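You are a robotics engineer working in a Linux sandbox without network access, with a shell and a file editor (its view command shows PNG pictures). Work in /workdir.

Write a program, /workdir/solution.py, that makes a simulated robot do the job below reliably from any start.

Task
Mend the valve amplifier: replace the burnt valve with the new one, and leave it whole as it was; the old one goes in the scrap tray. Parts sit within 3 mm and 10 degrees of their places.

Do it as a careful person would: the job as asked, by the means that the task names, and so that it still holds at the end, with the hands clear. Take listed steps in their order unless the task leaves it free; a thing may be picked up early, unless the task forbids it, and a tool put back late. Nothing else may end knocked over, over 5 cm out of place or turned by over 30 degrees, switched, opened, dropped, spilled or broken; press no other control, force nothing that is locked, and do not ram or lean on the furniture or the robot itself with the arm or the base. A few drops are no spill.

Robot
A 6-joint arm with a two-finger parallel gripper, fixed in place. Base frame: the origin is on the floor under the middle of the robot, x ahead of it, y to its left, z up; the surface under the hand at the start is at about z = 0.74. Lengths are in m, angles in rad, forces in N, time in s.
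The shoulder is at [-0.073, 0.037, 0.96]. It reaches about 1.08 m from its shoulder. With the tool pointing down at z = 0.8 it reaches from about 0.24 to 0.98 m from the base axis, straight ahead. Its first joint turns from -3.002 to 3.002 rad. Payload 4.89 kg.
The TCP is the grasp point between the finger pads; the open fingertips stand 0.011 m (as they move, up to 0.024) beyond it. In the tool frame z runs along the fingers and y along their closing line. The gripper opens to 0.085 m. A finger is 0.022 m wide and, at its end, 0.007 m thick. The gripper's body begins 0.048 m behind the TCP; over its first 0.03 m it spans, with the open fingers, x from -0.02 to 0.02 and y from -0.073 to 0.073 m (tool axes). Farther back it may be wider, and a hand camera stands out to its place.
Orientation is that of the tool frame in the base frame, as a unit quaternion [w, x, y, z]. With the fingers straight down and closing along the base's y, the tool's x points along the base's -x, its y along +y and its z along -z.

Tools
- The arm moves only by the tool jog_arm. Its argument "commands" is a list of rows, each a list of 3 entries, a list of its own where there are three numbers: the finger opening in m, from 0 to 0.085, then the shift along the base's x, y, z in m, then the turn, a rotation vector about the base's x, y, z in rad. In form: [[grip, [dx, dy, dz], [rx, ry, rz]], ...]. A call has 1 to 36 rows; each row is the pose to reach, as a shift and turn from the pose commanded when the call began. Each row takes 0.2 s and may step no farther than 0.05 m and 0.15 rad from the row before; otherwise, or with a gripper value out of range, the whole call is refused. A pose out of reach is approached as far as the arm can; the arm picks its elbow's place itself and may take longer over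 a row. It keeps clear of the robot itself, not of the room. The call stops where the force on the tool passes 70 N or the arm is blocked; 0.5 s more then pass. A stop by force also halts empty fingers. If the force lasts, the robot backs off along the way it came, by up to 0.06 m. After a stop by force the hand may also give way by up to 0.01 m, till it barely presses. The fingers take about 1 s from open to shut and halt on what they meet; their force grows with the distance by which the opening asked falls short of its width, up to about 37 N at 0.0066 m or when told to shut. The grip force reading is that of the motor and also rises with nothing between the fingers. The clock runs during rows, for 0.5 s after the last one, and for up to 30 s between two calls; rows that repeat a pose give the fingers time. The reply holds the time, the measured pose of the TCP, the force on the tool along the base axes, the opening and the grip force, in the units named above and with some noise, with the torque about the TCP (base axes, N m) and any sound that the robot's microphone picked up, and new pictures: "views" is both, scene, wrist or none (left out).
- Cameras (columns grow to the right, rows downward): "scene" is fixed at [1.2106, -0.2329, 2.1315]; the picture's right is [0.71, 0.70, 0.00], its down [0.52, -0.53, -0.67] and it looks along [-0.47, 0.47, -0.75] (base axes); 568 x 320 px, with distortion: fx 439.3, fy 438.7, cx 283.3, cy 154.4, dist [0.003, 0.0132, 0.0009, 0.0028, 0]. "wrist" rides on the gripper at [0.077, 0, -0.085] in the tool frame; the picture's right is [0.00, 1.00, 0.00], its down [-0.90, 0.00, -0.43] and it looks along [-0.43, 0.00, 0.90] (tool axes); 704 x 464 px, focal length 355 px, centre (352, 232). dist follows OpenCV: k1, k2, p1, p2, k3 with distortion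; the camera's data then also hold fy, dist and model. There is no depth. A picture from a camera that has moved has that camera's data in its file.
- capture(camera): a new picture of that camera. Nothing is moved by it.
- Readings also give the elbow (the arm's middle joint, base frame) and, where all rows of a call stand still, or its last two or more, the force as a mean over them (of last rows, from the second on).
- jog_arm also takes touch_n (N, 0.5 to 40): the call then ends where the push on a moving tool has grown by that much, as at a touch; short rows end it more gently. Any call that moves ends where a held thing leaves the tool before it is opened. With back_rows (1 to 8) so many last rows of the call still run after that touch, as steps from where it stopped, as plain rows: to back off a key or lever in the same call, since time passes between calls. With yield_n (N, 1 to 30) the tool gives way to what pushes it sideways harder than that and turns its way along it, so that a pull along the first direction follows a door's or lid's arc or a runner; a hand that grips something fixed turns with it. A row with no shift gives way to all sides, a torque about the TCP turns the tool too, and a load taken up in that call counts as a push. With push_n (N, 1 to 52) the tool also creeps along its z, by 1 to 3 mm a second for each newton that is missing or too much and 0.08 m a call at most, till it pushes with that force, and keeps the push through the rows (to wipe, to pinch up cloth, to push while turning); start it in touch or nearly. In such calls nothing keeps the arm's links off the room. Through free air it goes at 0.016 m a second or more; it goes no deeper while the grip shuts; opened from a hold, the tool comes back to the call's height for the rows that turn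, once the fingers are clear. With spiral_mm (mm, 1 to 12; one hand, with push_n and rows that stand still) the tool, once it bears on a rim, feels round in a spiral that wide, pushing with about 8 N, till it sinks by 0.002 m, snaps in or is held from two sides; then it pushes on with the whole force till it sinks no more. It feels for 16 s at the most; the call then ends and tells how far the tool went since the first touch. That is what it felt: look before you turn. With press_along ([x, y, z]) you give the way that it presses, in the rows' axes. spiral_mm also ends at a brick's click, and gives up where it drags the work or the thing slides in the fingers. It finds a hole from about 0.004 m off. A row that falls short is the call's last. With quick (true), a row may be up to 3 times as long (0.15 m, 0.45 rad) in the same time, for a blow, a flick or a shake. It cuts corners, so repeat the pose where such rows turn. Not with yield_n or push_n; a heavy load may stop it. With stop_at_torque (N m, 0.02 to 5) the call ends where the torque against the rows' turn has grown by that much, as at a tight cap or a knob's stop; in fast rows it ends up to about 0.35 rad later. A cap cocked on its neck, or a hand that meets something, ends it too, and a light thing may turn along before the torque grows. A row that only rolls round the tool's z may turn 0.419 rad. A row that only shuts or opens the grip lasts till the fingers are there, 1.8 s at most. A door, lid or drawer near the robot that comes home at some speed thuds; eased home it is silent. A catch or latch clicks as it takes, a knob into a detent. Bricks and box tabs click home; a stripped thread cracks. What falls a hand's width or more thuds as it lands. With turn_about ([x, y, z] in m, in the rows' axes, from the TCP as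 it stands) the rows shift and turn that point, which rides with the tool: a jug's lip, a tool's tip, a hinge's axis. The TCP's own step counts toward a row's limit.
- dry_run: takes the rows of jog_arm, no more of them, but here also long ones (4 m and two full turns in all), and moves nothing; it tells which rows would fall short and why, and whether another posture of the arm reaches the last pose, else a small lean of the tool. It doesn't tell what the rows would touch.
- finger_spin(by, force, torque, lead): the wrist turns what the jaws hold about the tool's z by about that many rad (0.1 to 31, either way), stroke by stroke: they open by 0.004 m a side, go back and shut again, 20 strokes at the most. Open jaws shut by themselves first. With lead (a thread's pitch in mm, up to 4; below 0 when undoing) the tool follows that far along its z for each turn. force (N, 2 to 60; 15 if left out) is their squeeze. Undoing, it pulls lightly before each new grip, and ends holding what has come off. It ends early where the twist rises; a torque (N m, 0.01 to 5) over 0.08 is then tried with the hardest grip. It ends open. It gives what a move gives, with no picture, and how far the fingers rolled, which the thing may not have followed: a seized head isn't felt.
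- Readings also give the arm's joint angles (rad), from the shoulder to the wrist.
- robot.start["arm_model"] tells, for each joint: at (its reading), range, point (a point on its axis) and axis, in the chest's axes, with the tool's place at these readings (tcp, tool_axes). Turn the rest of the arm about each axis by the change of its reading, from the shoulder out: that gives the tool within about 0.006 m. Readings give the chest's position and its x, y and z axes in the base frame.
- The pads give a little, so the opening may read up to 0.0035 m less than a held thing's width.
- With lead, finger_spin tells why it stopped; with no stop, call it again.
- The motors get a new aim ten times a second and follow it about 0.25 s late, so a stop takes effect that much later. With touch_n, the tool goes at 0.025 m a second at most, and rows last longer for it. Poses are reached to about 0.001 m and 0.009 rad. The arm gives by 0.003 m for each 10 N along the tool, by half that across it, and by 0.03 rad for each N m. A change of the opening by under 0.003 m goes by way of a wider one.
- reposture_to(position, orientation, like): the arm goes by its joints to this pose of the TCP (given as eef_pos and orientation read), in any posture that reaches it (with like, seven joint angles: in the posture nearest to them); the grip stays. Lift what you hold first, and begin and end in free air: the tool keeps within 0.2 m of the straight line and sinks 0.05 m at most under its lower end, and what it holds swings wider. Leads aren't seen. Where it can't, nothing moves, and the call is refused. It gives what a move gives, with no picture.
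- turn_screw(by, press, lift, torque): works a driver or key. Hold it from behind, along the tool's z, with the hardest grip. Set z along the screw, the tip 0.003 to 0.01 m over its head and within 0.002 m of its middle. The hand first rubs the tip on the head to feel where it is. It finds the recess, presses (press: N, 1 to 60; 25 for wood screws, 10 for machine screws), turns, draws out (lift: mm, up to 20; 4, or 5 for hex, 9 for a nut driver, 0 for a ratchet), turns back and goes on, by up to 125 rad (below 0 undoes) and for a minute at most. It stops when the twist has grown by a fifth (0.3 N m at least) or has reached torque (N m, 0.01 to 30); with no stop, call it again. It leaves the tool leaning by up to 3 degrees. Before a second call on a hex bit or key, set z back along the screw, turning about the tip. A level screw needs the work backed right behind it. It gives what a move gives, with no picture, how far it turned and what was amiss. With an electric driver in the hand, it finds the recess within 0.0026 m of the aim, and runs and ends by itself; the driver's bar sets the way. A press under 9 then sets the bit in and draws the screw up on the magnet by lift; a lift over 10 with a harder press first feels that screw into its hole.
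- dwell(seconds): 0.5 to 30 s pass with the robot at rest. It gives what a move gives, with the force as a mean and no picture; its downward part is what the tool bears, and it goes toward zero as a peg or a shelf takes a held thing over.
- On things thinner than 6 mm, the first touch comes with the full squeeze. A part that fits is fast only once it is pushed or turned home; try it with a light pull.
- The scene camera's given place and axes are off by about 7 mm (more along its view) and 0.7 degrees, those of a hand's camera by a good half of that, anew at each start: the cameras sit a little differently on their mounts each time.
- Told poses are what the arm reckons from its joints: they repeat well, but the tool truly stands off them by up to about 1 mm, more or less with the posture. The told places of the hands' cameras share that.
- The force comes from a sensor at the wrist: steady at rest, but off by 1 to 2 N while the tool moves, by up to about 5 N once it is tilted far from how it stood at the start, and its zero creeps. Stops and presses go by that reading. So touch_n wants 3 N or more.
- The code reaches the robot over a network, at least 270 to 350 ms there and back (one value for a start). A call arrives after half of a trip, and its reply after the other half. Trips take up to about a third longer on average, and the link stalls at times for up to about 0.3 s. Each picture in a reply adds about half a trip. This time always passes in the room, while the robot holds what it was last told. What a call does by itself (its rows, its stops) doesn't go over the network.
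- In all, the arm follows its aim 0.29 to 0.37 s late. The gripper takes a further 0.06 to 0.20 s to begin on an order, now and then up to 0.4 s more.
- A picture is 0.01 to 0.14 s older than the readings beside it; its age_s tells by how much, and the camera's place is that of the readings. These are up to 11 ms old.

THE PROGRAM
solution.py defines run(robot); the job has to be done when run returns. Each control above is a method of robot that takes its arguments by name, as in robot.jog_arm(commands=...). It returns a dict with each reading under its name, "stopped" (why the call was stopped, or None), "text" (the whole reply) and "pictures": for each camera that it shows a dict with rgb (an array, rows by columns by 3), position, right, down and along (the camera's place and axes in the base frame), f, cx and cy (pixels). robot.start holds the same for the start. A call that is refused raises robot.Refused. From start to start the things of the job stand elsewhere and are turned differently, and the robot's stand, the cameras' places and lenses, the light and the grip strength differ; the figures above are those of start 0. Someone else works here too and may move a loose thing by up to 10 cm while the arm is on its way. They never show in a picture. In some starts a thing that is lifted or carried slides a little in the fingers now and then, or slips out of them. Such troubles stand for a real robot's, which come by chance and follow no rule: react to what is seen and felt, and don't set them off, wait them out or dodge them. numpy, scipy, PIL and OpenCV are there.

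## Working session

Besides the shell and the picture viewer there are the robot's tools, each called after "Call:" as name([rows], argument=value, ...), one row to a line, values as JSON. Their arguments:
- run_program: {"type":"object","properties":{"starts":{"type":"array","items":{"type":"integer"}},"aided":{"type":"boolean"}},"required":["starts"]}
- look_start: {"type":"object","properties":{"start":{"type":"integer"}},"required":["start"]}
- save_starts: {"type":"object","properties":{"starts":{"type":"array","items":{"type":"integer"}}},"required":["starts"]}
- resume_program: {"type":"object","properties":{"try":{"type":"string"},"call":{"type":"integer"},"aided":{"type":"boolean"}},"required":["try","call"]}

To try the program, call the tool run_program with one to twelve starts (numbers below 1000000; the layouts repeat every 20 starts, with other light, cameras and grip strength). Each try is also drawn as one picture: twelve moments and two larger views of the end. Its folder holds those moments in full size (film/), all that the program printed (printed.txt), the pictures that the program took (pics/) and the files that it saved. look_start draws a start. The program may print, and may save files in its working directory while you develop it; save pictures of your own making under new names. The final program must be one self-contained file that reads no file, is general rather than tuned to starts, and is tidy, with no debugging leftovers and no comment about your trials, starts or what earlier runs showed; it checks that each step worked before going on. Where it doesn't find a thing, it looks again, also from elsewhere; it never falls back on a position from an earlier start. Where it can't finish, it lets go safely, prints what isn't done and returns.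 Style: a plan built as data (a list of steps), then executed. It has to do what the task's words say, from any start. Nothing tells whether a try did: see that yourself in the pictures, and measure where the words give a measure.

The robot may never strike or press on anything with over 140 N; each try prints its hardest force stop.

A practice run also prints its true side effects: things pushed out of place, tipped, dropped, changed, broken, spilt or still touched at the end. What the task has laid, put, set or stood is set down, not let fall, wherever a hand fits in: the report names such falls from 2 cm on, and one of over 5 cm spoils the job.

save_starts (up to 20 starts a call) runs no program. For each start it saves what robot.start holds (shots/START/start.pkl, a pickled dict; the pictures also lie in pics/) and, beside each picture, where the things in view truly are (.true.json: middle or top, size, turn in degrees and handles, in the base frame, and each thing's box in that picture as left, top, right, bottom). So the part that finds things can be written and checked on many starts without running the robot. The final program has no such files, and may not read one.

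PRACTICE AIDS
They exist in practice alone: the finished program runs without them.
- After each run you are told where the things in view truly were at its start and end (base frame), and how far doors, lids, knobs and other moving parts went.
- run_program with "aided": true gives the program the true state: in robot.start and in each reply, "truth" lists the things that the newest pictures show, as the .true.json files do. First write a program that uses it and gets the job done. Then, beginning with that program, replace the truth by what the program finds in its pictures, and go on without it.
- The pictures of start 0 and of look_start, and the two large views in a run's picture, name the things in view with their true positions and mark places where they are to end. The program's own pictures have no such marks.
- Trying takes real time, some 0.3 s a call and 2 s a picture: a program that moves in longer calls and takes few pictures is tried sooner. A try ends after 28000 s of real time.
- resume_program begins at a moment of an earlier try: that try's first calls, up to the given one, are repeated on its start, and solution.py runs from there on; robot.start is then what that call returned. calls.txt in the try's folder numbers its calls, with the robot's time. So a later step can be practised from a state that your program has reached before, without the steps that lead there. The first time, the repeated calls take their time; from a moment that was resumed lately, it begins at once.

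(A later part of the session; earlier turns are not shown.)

Call:
run_program(starts=[410235,523701,634404,745802,856905,167307,278509,389611,490714,501816,612919,723020])

```text
start 410235: the program ran to its end; ended at 481 s after 191 calls; force stops 0; side effects: none; picture: runs/032_start410235/film.png
truly, at the start (base frame, m): valve middle [0.472, 0.52, 0.832], turned 0.0 degrees; valve middle [0.53, 0.52, 0.832], turned 0.0 degrees; valve middle [0.373, 0.591, 0.756], turned 154.0 degrees; valve cage middle [0.53, 0.52, 0.854], turned 0.0 degrees; burnt valve middle [0.588, 0.52, 0.832], turned 0.0 degrees; scrap top [0.68, 0.38, 0.744], turned 0.0 degrees; blue power lead middle [0.04, 0.672, 0.742]; green power plug middle [-0.013, 0.73, 0.745], turned 0.0 degrees; orange power lead middle [0.11, 0.702, 0.742]; blue power plug middle [0.023, 0.79, 0.745], turned 0.0 degrees; blue power plug middle [0.057, 0.79, 0.745], turned 0.0 degrees
truly, at the end (base frame, m): valve middle [0.472, 0.52, 0.832], turned 0.0 degrees; valve middle [0.53, 0.52, 0.832], turned 0.0 degrees; valve middle [0.588, 0.52, 0.832], turned 0.0 degrees; valve cage middle [0.53, 0.52, 0.854], turned 0.0 degrees; burnt valve middle [0.668, 0.372, 0.759], turned -88.0 degrees; scrap top [0.68, 0.38, 0.744], turned 0.0 degrees; scrap tray middle [0.68, 0.38, 0.756], turned 0.0 degrees; amplifier chassis middle [0.53, 0.553, 0.799], turned 0.0 degrees
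The new valve sits 0.4 mm and 0.2 degrees off.
The cage sits 0.4 mm and 0.1 degrees off.
Done.

start 523701: the program ran to its end; ended at 435 s after 173 calls; force stops 0; side effects: none; picture: runs/032_start523701/film.png
truly, at the start (base frame, m): valve middle [0.372, 0.47, 0.832], turned 0.0 degrees; valve middle [0.43, 0.47, 0.832], turned 0.0 degrees; valve middle [0.379, 0.292, 0.755], turned 49.0 degrees; valve cage middle [0.43, 0.47, 0.854], turned 0.0 degrees; burnt valve middle [0.488, 0.47, 0.832], turned 0.0 degrees; scrap top [0.58, 0.33, 0.744], turned 0.0 degrees; scrap tray middle [0.58, 0.33, 0.756], turned 0.0 degrees
truly, at the end (base frame, m): valve middle [0.372, 0.47, 0.832], turned 0.0 degrees; valve middle [0.43, 0.47, 0.832], turned 0.0 degrees; valve middle [0.488, 0.47, 0.832], turned 1.0 degrees; valve cage middle [0.43, 0.47, 0.854], turned 0.0 degrees; burnt valve middle [0.569, 0.328, 0.759], turned -82.0 degrees; scrap top [0.58, 0.33, 0.744], turned 0.0 degrees; valve stand middle [0.293, 0.349, 0.752], turned 32.0 degrees; scrap tray middle [0.58, 0.33, 0.756], turned 0.0 degrees; amplifier chassis middle [0.43, 0.503, 0.799], turned 0.0 degrees
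The new valve sits 0.3 mm and 0.5 degrees off.
The cage sits 0.2 mm and 0.4 degrees off.
Done.

start 634404: the program ran to its end; ended at 436 s after 181 calls; force stops 0; side effects: none; picture: runs/032_start634404/film.png
truly, at the start (base frame, m): valve middle [0.422, 0.62, 0.832], turned 0.0 degrees; valve middle [0.48, 0.62, 0.832], turned 0.0 degrees; valve middle [0.442, 0.53, 0.755], turned -70.0 degrees; valve cage middle [0.48, 0.62, 0.854], turned 0.0 degrees; burnt valve middle [0.538, 0.62, 0.832], turned 0.0 degrees; scrap top [0.63, 0.48, 0.744], turned 0.0 degrees; valve stand middle [0.384, 0.474, 0.752], turned -8.0 degrees
truly, at the end (base frame, m): valve middle [0.422, 0.62, 0.832], turned 0.0 degrees; valve middle [0.48, 0.62, 0.832], turned 0.0 degrees; valve middle [0.538, 0.62, 0.832], turned 0.0 degrees; valve cage middle [0.48, 0.62, 0.854], turned 0.0 degrees; burnt valve middle [0.618, 0.471, 0.759], turned -87.0 degrees; scrap top [0.63, 0.48, 0.744], turned 0.0 degrees; valve stand middle [0.386, 0.474, 0.752], turned -8.0 degrees; scrap tray middle [0.63, 0.48, 0.756], turned 0.0 degrees; amplifier chassis middle [0.48, 0.654, 0.799], turned 0.0 degrees
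The new valve sits 0.3 mm and 0.5 degrees off.
The cage sits 0.2 mm and 0.3 degrees off.
Done.

start 745802: the program ran to its end; ended at 316 s after 134 calls; force stops 0; side effects: none; picture: runs/032_start745802/film.png
truly, at the start (base frame, m): valve middle [0.422, 0.62, 0.832], turned 0.0 degrees; valve middle [0.48, 0.62, 0.832], turned 0.0 degrees; valve middle [0.434, 0.533, 0.786], turned 28.0 degrees; valve cage middle [0.48, 0.62, 0.854], turned 0.0 degrees; burnt valve middle [0.538, 0.62, 0.832], turned 0.0 degrees; scrap top [0.63, 0.48, 0.744], turned 0.0 degrees; valve stand middle [0.31, 0.49, 0.752], turned 0.0 degrees; scrap tray middle [0.63, 0.48, 0.756], turned 0.0 degrees
truly, at the end (base frame, m): valve middle [0.422, 0.62, 0.832], turned 0.0 degrees; valve middle [0.48, 0.62, 0.832], turned 0.0 degrees; valve middle [0.538, 0.62, 0.832], turned 0.0 degrees; valve cage middle [0.48, 0.62, 0.854], turned 0.0 degrees; burnt valve middle [0.619, 0.472, 0.759], turned -87.0 degrees; scrap top [0.63, 0.48, 0.744], turned 0.0 degrees; scrap tray middle [0.63, 0.48, 0.756], turned 0.0 degrees; amplifier chassis middle [0.48, 0.653, 0.799], turned 0.0 degrees; valve stand middle [0.31, 0.49, 0.752], turned 0.0 degrees
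The new valve sits 0.2 mm and 0.6 degrees off.
The cage sits 0.2 mm and 0.4 degrees off.
Done.

start 856905: the program ran to its end; ended at 462 s after 183 calls; force stops 0; side effects: none; picture: runs/032_start856905/film.png
truly, at the start (base frame, m): valve middle [0.572, 0.57, 0.832], turned 0.0 degrees; valve middle [0.63, 0.57, 0.832], turned 0.0 degrees; valve middle [0.556, 0.433, 0.786], turned -32.0 degrees; valve cage middle [0.63, 0.57, 0.854], turned 0.0 degrees; burnt valve middle [0.688, 0.57, 0.832], turned 0.0 degrees; scrap top [0.645, 0.426, 0.744], turned 95.0 degrees; scrap tray middle [0.645, 0.426, 0.756], turned 95.0 degrees
truly, at the end (base frame, m): valve middle [0.572, 0.57, 0.832], turned 0.0 degrees; valve middle [0.63, 0.57, 0.832], turned 0.0 degrees; valve middle [0.688, 0.57, 0.832], turned 0.0 degrees; valve cage middle [0.63, 0.57, 0.854], turned 0.0 degrees; burnt valve middle [0.643, 0.439, 0.759], turned -173.0 degrees; scrap top [0.645, 0.426, 0.744], turned 95.0 degrees; scrap tray middle [0.645, 0.426, 0.756], turned 95.0 degrees; amplifier chassis middle [0.63, 0.603, 0.799], turned 0.0 degrees; valve stand middle [0.46, 0.44, 0.752], turned 0.0 degrees
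Setback (take the cage off): the part slipped out of the fingers.
The new valve sits 0.4 mm and 0.4 degrees off.
Setback (put the cage back): the part slipped out of the fingers.
The cage sits 0.3 mm and 0.1 degrees off.
Done.

start 167307: the program ran to its end; ended at 421 s after 166 calls; force stops 0; side effects: none; picture: runs/032_start167307/film.png
truly, at the start (base frame, m): valve middle [0.422, 0.47, 0.832], turned 0.0 degrees; valve middle [0.48, 0.47, 0.832], turned 0.0 degrees; valve middle [0.506, 0.365, 0.786], turned 44.0 degrees; valve cage middle [0.48, 0.47, 0.854], turned 0.0 degrees; burnt valve middle [0.538, 0.47, 0.832], turned 0.0 degrees; scrap top [0.63, 0.33, 0.744], turned 0.0 degrees; valve stand middle [0.31, 0.34, 0.752], turned 0.0 degrees; amplifier chassis middle [0.48, 0.503, 0.799], turned 0.0 degrees; scrap tray middle [0.63, 0.33, 0.756], turned 0.0 degrees
truly, at the end (base frame, m): valve middle [0.422, 0.47, 0.832], turned 0.0 degrees; valve middle [0.48, 0.47, 0.832], turned 0.0 degrees; valve middle [0.538, 0.47, 0.832], turned 0.0 degrees; valve cage middle [0.48, 0.47, 0.854], turned 0.0 degrees; burnt valve middle [0.62, 0.331, 0.759], turned -82.0 degrees; scrap top [0.63, 0.33, 0.744], turned 0.0 degrees; scrap tray middle [0.63, 0.33, 0.756], turned 0.0 degrees; amplifier chassis middle [0.48, 0.503, 0.799], turned 0.0 degrees; valve stand middle [0.31, 0.34, 0.752], turned 0.0 degrees
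Setback (take the cage off): the part slipped out of the fingers.
The new valve sits 0.3 mm and 0.7 degrees off.
The cage sits 0.2 mm and 0.5 degrees off.
Done.

start 278509: the program ran to its end; ended at 343 s after 140 calls; force stops 0; side effects: none; picture: runs/032_start278509/film.png
truly, at the start (base frame, m): valve middle [0.522, 0.62, 0.832], turned 0.0 degrees; valve middle [0.58, 0.62, 0.832], turned 0.0 degrees; valve middle [0.488, 0.473, 0.786], turned 143.0 degrees; valve cage middle [0.58, 0.62, 0.854], turned 0.0 degrees; burnt valve middle [0.638, 0.62, 0.832], turned 0.0 degrees; scrap top [0.73, 0.48, 0.744], turned 0.0 degrees; valve stand middle [0.41, 0.49, 0.752], turned 0.0 degrees; scrap tray middle [0.73, 0.48, 0.756], turned 0.0 degrees
truly, at the end (base frame, m): valve middle [0.522, 0.62, 0.832], turned 0.0 degrees; valve middle [0.58, 0.62, 0.832], turned 0.0 degrees; valve middle [0.638, 0.62, 0.832], turned 0.0 degrees; valve cage middle [0.58, 0.62, 0.854], turned 0.0 degrees; burnt valve middle [0.742, 0.471, 0.759], turned 96.0 degrees; scrap top [0.73, 0.48, 0.744], turned 0.0 degrees; scrap tray middle [0.73, 0.48, 0.756], turned 0.0 degrees; amplifier chassis middle [0.58, 0.653, 0.799], turned 0.0 degrees; valve stand middle [0.41, 0.49, 0.752], turned 0.0 degrees
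The new valve sits 0.6 mm and 0.4 degrees off.
The cage sits 0.3 mm and 0.6 degrees off.
Done.

start 389611: the program ran to its end; ended at 357 s after 146 calls; force stops 0; side effects: none; picture: runs/032_start389611/film.png
truly, at the start (base frame, m): valve middle [0.372, 0.57, 0.832], turned 0.0 degrees; valve middle [0.43, 0.57, 0.832], turned 0.0 degrees; valve middle [0.143, 0.405, 0.786], turned -156.0 degrees; valve cage middle [0.43, 0.57, 0.854], turned 0.0 degrees; burnt valve middle [0.488, 0.57, 0.832], turned 0.0 degrees; scrap top [0.48, 0.452, 0.744], turned -174.0 degrees; blue power lead middle [-0.06, 0.722, 0.742]; valve stand middle [0.26, 0.44, 0.752], turned 0.0 degrees
truly, at the end (base frame, m): valve middle [0.372, 0.57, 0.832], turned 0.0 degrees; valve middle [0.43, 0.57, 0.832], turned 0.0 degrees; valve middle [0.488, 0.57, 0.832], turned 0.0 degrees; valve cage middle [0.43, 0.57, 0.854], turned 0.0 degrees; burnt valve middle [0.493, 0.444, 0.759], turned -96.0 degrees; scrap top [0.48, 0.452, 0.744], turned -174.0 degrees; scrap tray middle [0.48, 0.452, 0.756], turned -174.0 degrees; amplifier chassis middle [0.43, 0.603, 0.799], turned 0.0 degrees; valve stand middle [0.26, 0.44, 0.752], turned 0.0 degrees
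The new valve sits 0.2 mm and 0.4 degrees off.
The cage sits 0.3 mm and 0.2 degrees off.
Done.

start 490714: the program ran to its end; ended at 376 s after 145 calls; force stops 0; side effects: none; picture: runs/032_start490714/film.png
truly, at the start (base frame, m): valve middle [0.422, 0.67, 0.832], turned 0.0 degrees; valve middle [0.48, 0.67, 0.832], turned 0.0 degrees; valve middle [0.459, 0.561, 0.786], turned 79.0 degrees; valve cage middle [0.48, 0.67, 0.854], turned 0.0 degrees; burnt valve middle [0.538, 0.67, 0.832], turned 0.0 degrees; scrap top [0.63, 0.53, 0.744], turned 0.0 degrees; blue power lead middle [-0.01, 0.822, 0.742]
truly, at the end (base frame, m): valve middle [0.422, 0.67, 0.832], turned 0.0 degrees; valve middle [0.48, 0.67, 0.832], turned 0.0 degrees; valve middle [0.538, 0.67, 0.832], turned 0.0 degrees; valve cage middle [0.48, 0.67, 0.854], turned 0.0 degrees; burnt valve middle [0.641, 0.529, 0.759], turned 91.0 degrees; scrap top [0.63, 0.53, 0.744], turned 0.0 degrees; scrap tray middle [0.63, 0.53, 0.756], turned 0.0 degrees; amplifier chassis middle [0.48, 0.703, 0.799], turned 0.0 degrees; valve stand middle [0.31, 0.54, 0.752], turned 0.0 degrees
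Setback (lay the burnt valve in the scrap tray): the arm fell short of its aim.
The new valve sits 0.1 mm and 0.2 degrees off.
The cage sits 0.4 mm and 0.5 degrees off.
Done.

start 501816: the program ran to its end; ended at 358 s after 140 calls; force stops 0; side effects: none; picture: runs/032_start501816/film.png
truly, at the start (base frame, m): valve middle [0.522, 0.67, 0.832], turned 0.0 degrees; valve middle [0.58, 0.67, 0.832], turned 0.0 degrees; valve middle [0.283, 0.6, 0.786], turned -38.0 degrees; valve cage middle [0.58, 0.67, 0.854], turned 0.0 degrees; burnt valve middle [0.638, 0.67, 0.832], turned 0.0 degrees; scrap top [0.59, 0.523, 0.744], turned -96.0 degrees; valve stand middle [0.41, 0.54, 0.752], turned 0.0 degrees; scrap tray middle [0.59, 0.523, 0.756], turned -96.0 degrees; amplifier chassis middle [0.58, 0.703, 0.799], turned 0.0 degrees
truly, at the end (base frame, m): valve middle [0.522, 0.67, 0.832], turned 0.0 degrees; valve middle [0.58, 0.67, 0.832], turned 0.0 degrees; valve middle [0.638, 0.67, 0.832], turned 0.0 degrees; valve cage middle [0.58, 0.67, 0.854], turned 0.0 degrees; burnt valve middle [0.582, 0.535, 0.759], turned 177.0 degrees; scrap top [0.59, 0.523, 0.744], turned -96.0 degrees; scrap tray middle [0.59, 0.523, 0.756], turned -96.0 degrees; amplifier chassis middle [0.58, 0.703, 0.799], turned 0.0 degrees; valve stand middle [0.41, 0.54, 0.752], turned 0.0 degrees
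The new valve sits 0.1 mm and 0.2 degrees off.
The cage sits 0.3 mm and 0.1 degrees off.
Done.

start 612919: the program ran to its end; ended at 354 s after 142 calls; force stops 0; side effects: none; picture: runs/032_start612919/film.png
truly, at the start (base frame, m): valve middle [0.522, 0.62, 0.832], turned 0.0 degrees; valve middle [0.58, 0.62, 0.832], turned 0.0 degrees; valve middle [0.5, 0.509, 0.786], turned 124.0 degrees; valve cage middle [0.58, 0.62, 0.854], turned 0.0 degrees; burnt valve middle [0.638, 0.62, 0.832], turned 0.0 degrees; scrap top [0.73, 0.48, 0.744], turned 0.0 degrees; valve stand middle [0.41, 0.49, 0.752], turned 0.0 degrees
truly, at the end (base frame, m): valve middle [0.522, 0.62, 0.832], turned 0.0 degrees; valve middle [0.58, 0.62, 0.832], turned 0.0 degrees; valve middle [0.638, 0.62, 0.832], turned -1.0 degrees; valve cage middle [0.58, 0.62, 0.854], turned 0.0 degrees; burnt valve middle [0.742, 0.471, 0.759], turned 96.0 degrees; scrap top [0.73, 0.48, 0.744], turned 0.0 degrees; scrap tray middle [0.73, 0.48, 0.756], turned 0.0 degrees; amplifier chassis middle [0.58, 0.653, 0.799], turned 0.0 degrees; valve stand middle [0.41, 0.49, 0.752], turned 0.0 degrees
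The new valve sits 0.2 mm and 0.2 degrees off.
The cage sits 0.2 mm and 0.2 degrees off.
Done.

start 723020: the program ran to its end; ended at 344 s after 142 calls; force stops 0; side effects: none; picture: runs/032_start723020/film.png
truly, at the start (base frame, m): valve middle [0.472, 0.57, 0.832], turned 0.0 degrees; valve middle [0.53, 0.57, 0.832], turned 0.0 degrees; valve middle [0.479, 0.462, 0.786], turned 72.0 degrees; valve cage middle [0.53, 0.57, 0.854], turned 0.0 degrees; burnt valve middle [0.588, 0.57, 0.832], turned 0.0 degrees; scrap top [0.68, 0.43, 0.744], turned 0.0 degrees
truly, at the end (base frame, m): valve middle [0.472, 0.57, 0.832], turned 0.0 degrees; valve middle [0.53, 0.57, 0.832], turned 0.0 degrees; valve middle [0.588, 0.57, 0.832], turned 0.0 degrees; valve cage middle [0.53, 0.57, 0.854], turned 0.0 degrees; burnt valve middle [0.667, 0.439, 0.759], turned 78.0 degrees; scrap top [0.68, 0.43, 0.744], turned 0.0 degrees; scrap tray middle [0.68, 0.43, 0.756], turned 0.0 degrees; amplifier chassis middle [0.53, 0.603, 0.799], turned 0.0 degrees; valve stand middle [0.36, 0.44, 0.752], turned 0.0 degrees
The new valve sits 0.1 mm and 0.2 degrees off.
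The cage sits 0.2 mm and 0.3 degrees off.
Done.
```

```bash
cd /workdir; python3 - <<'E'
import glob
from PIL import Image
fs=sorted(glob.glob('runs/032_*/film.png'))
M=Image.new('RGB',(4*400,3*270))
for i,f in enumerate(fs):
    im=Image.open(f).convert('RGB'); M.paste(im.crop((760,730,1160,1000)),(i%4*400,i//4*270))
M.save('/tmp/ends.png')
E
md5sum solution.py; ls runs/032_start490714 runs/032_start490714/film | head -24; sed -n 42,66p runs/032_start490714/calls.txt | tr '\n' ';'
```

```text
44f560ec095b1b4f7dbbbee1c8ecdd31  solution.py
runs/032_start490714:
calls.txt
film
film.png
pics
printed.txt
solution.py

runs/032_start490714/film:
00_0s.png
01_20s.png
02_44s.png
03_69s.png
04_90s.png
05_112s.png
06_149s.png
07_186s.png
08_221s.png
09_271s.png
10_337s.png
11_376s.png
42 105.9 s jog_arm;43 107.6 s jog_arm;44 111.2 s jog_arm;45 111.5 s capture;46 116.8 s jog_arm;47 117.2 s capture;48 123.0 s jog_arm;49 123.4 s capture;50 124.8 s jog_arm;51 128.5 s jog_arm;52 128.8 s capture;53 130.3 s jog_arm;54 131.9 s jog_arm;55 134.4 s jog_arm;56 138.8 s jog_arm;57 144.6 s jog_arm;58 149.2 s jog_arm;59 152.4 s jog_arm;60 152.8 s capture;61 155.2 s jog_arm;62 157.3 s jog_arm;63 163.2 s jog_arm;64 165.0 s jog_arm;65 165.5 s capture;66 170.5 s jog_arm;
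```

View /tmp/ends.png

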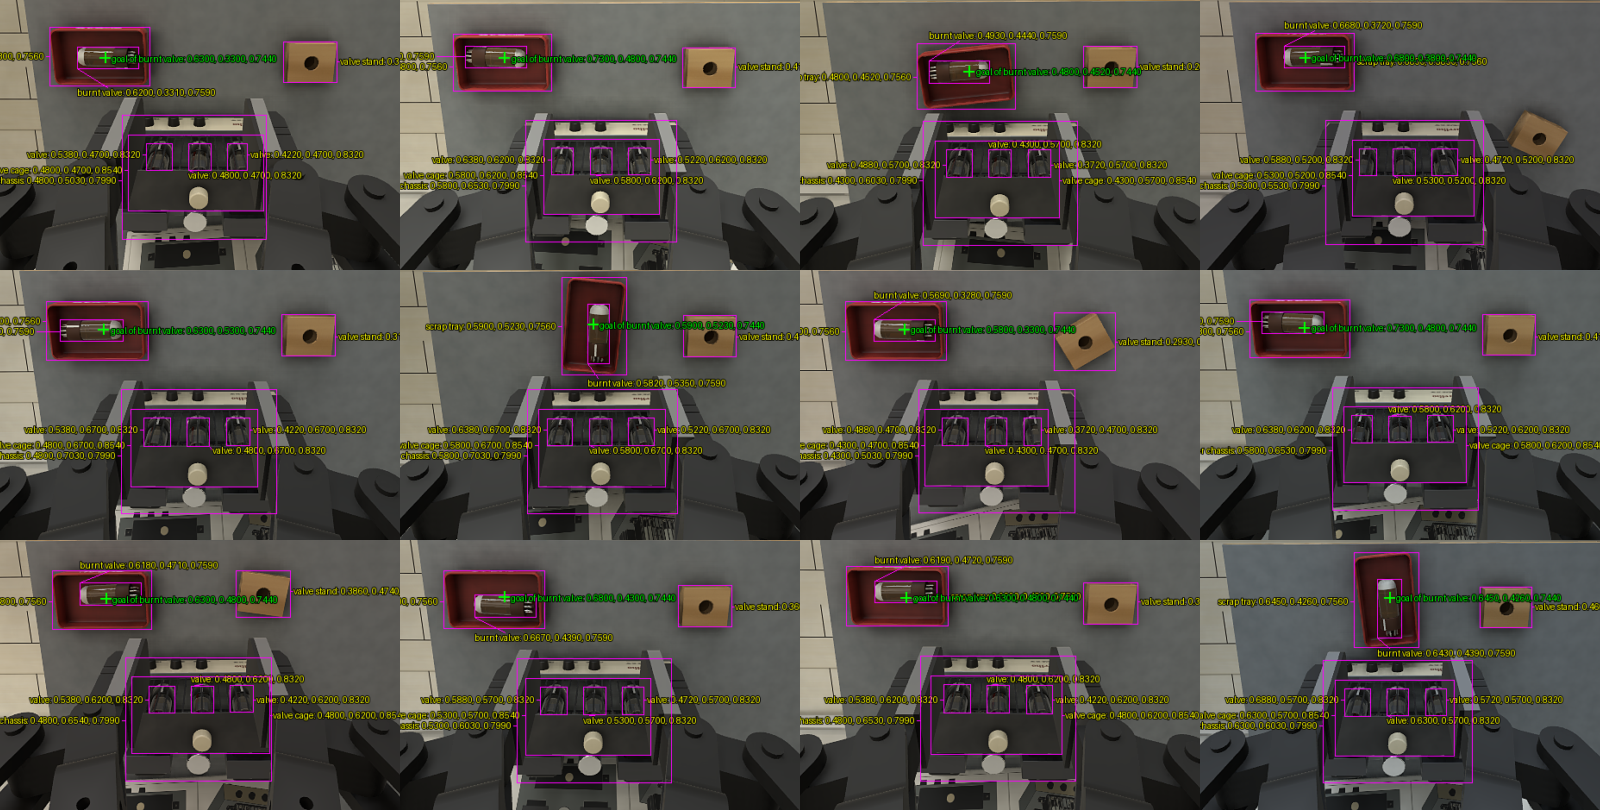

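View /workdir/runs/032_start490714/film.png

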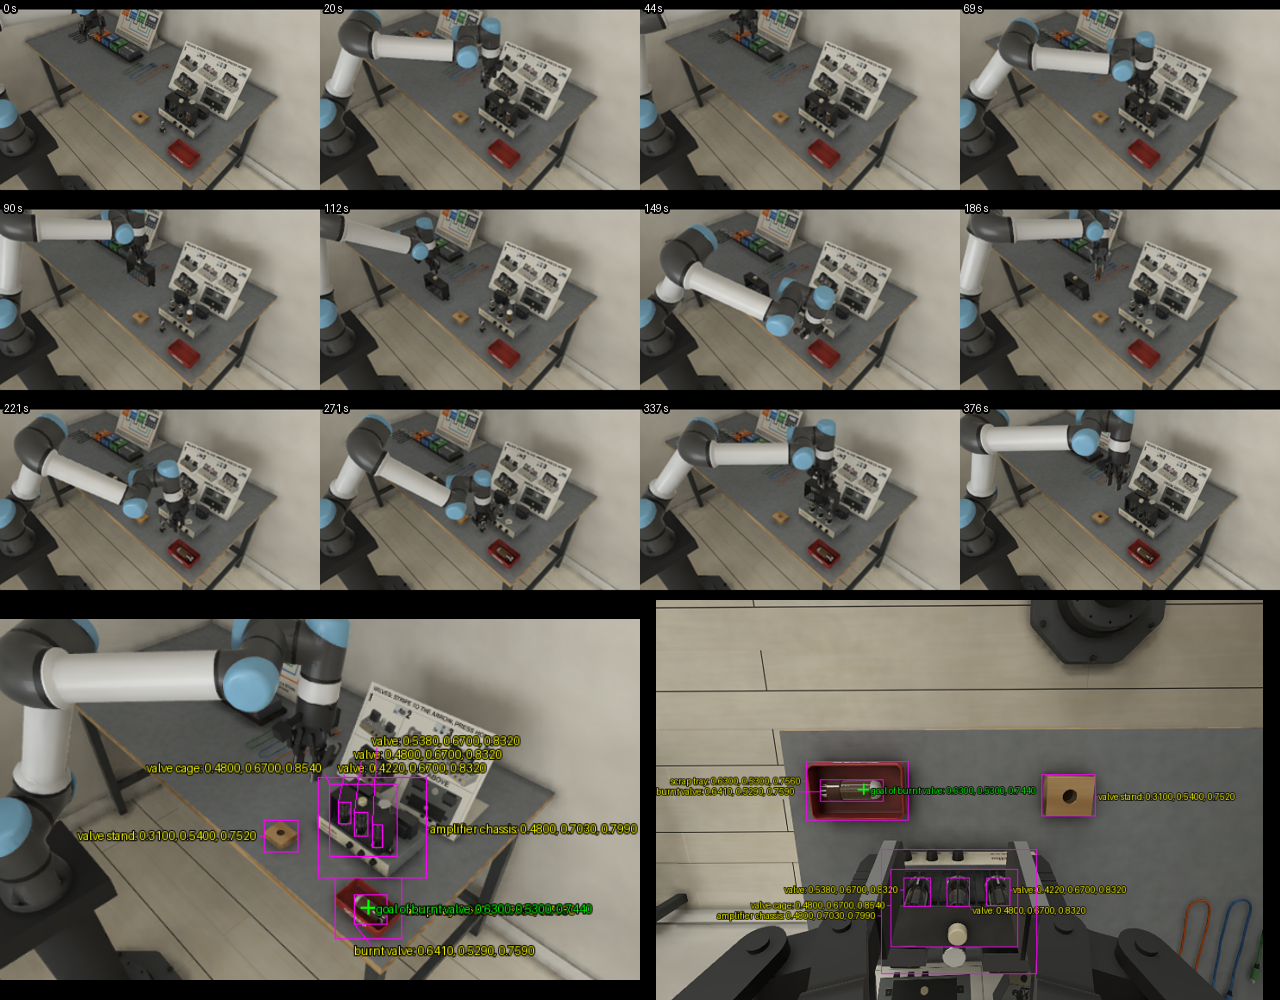

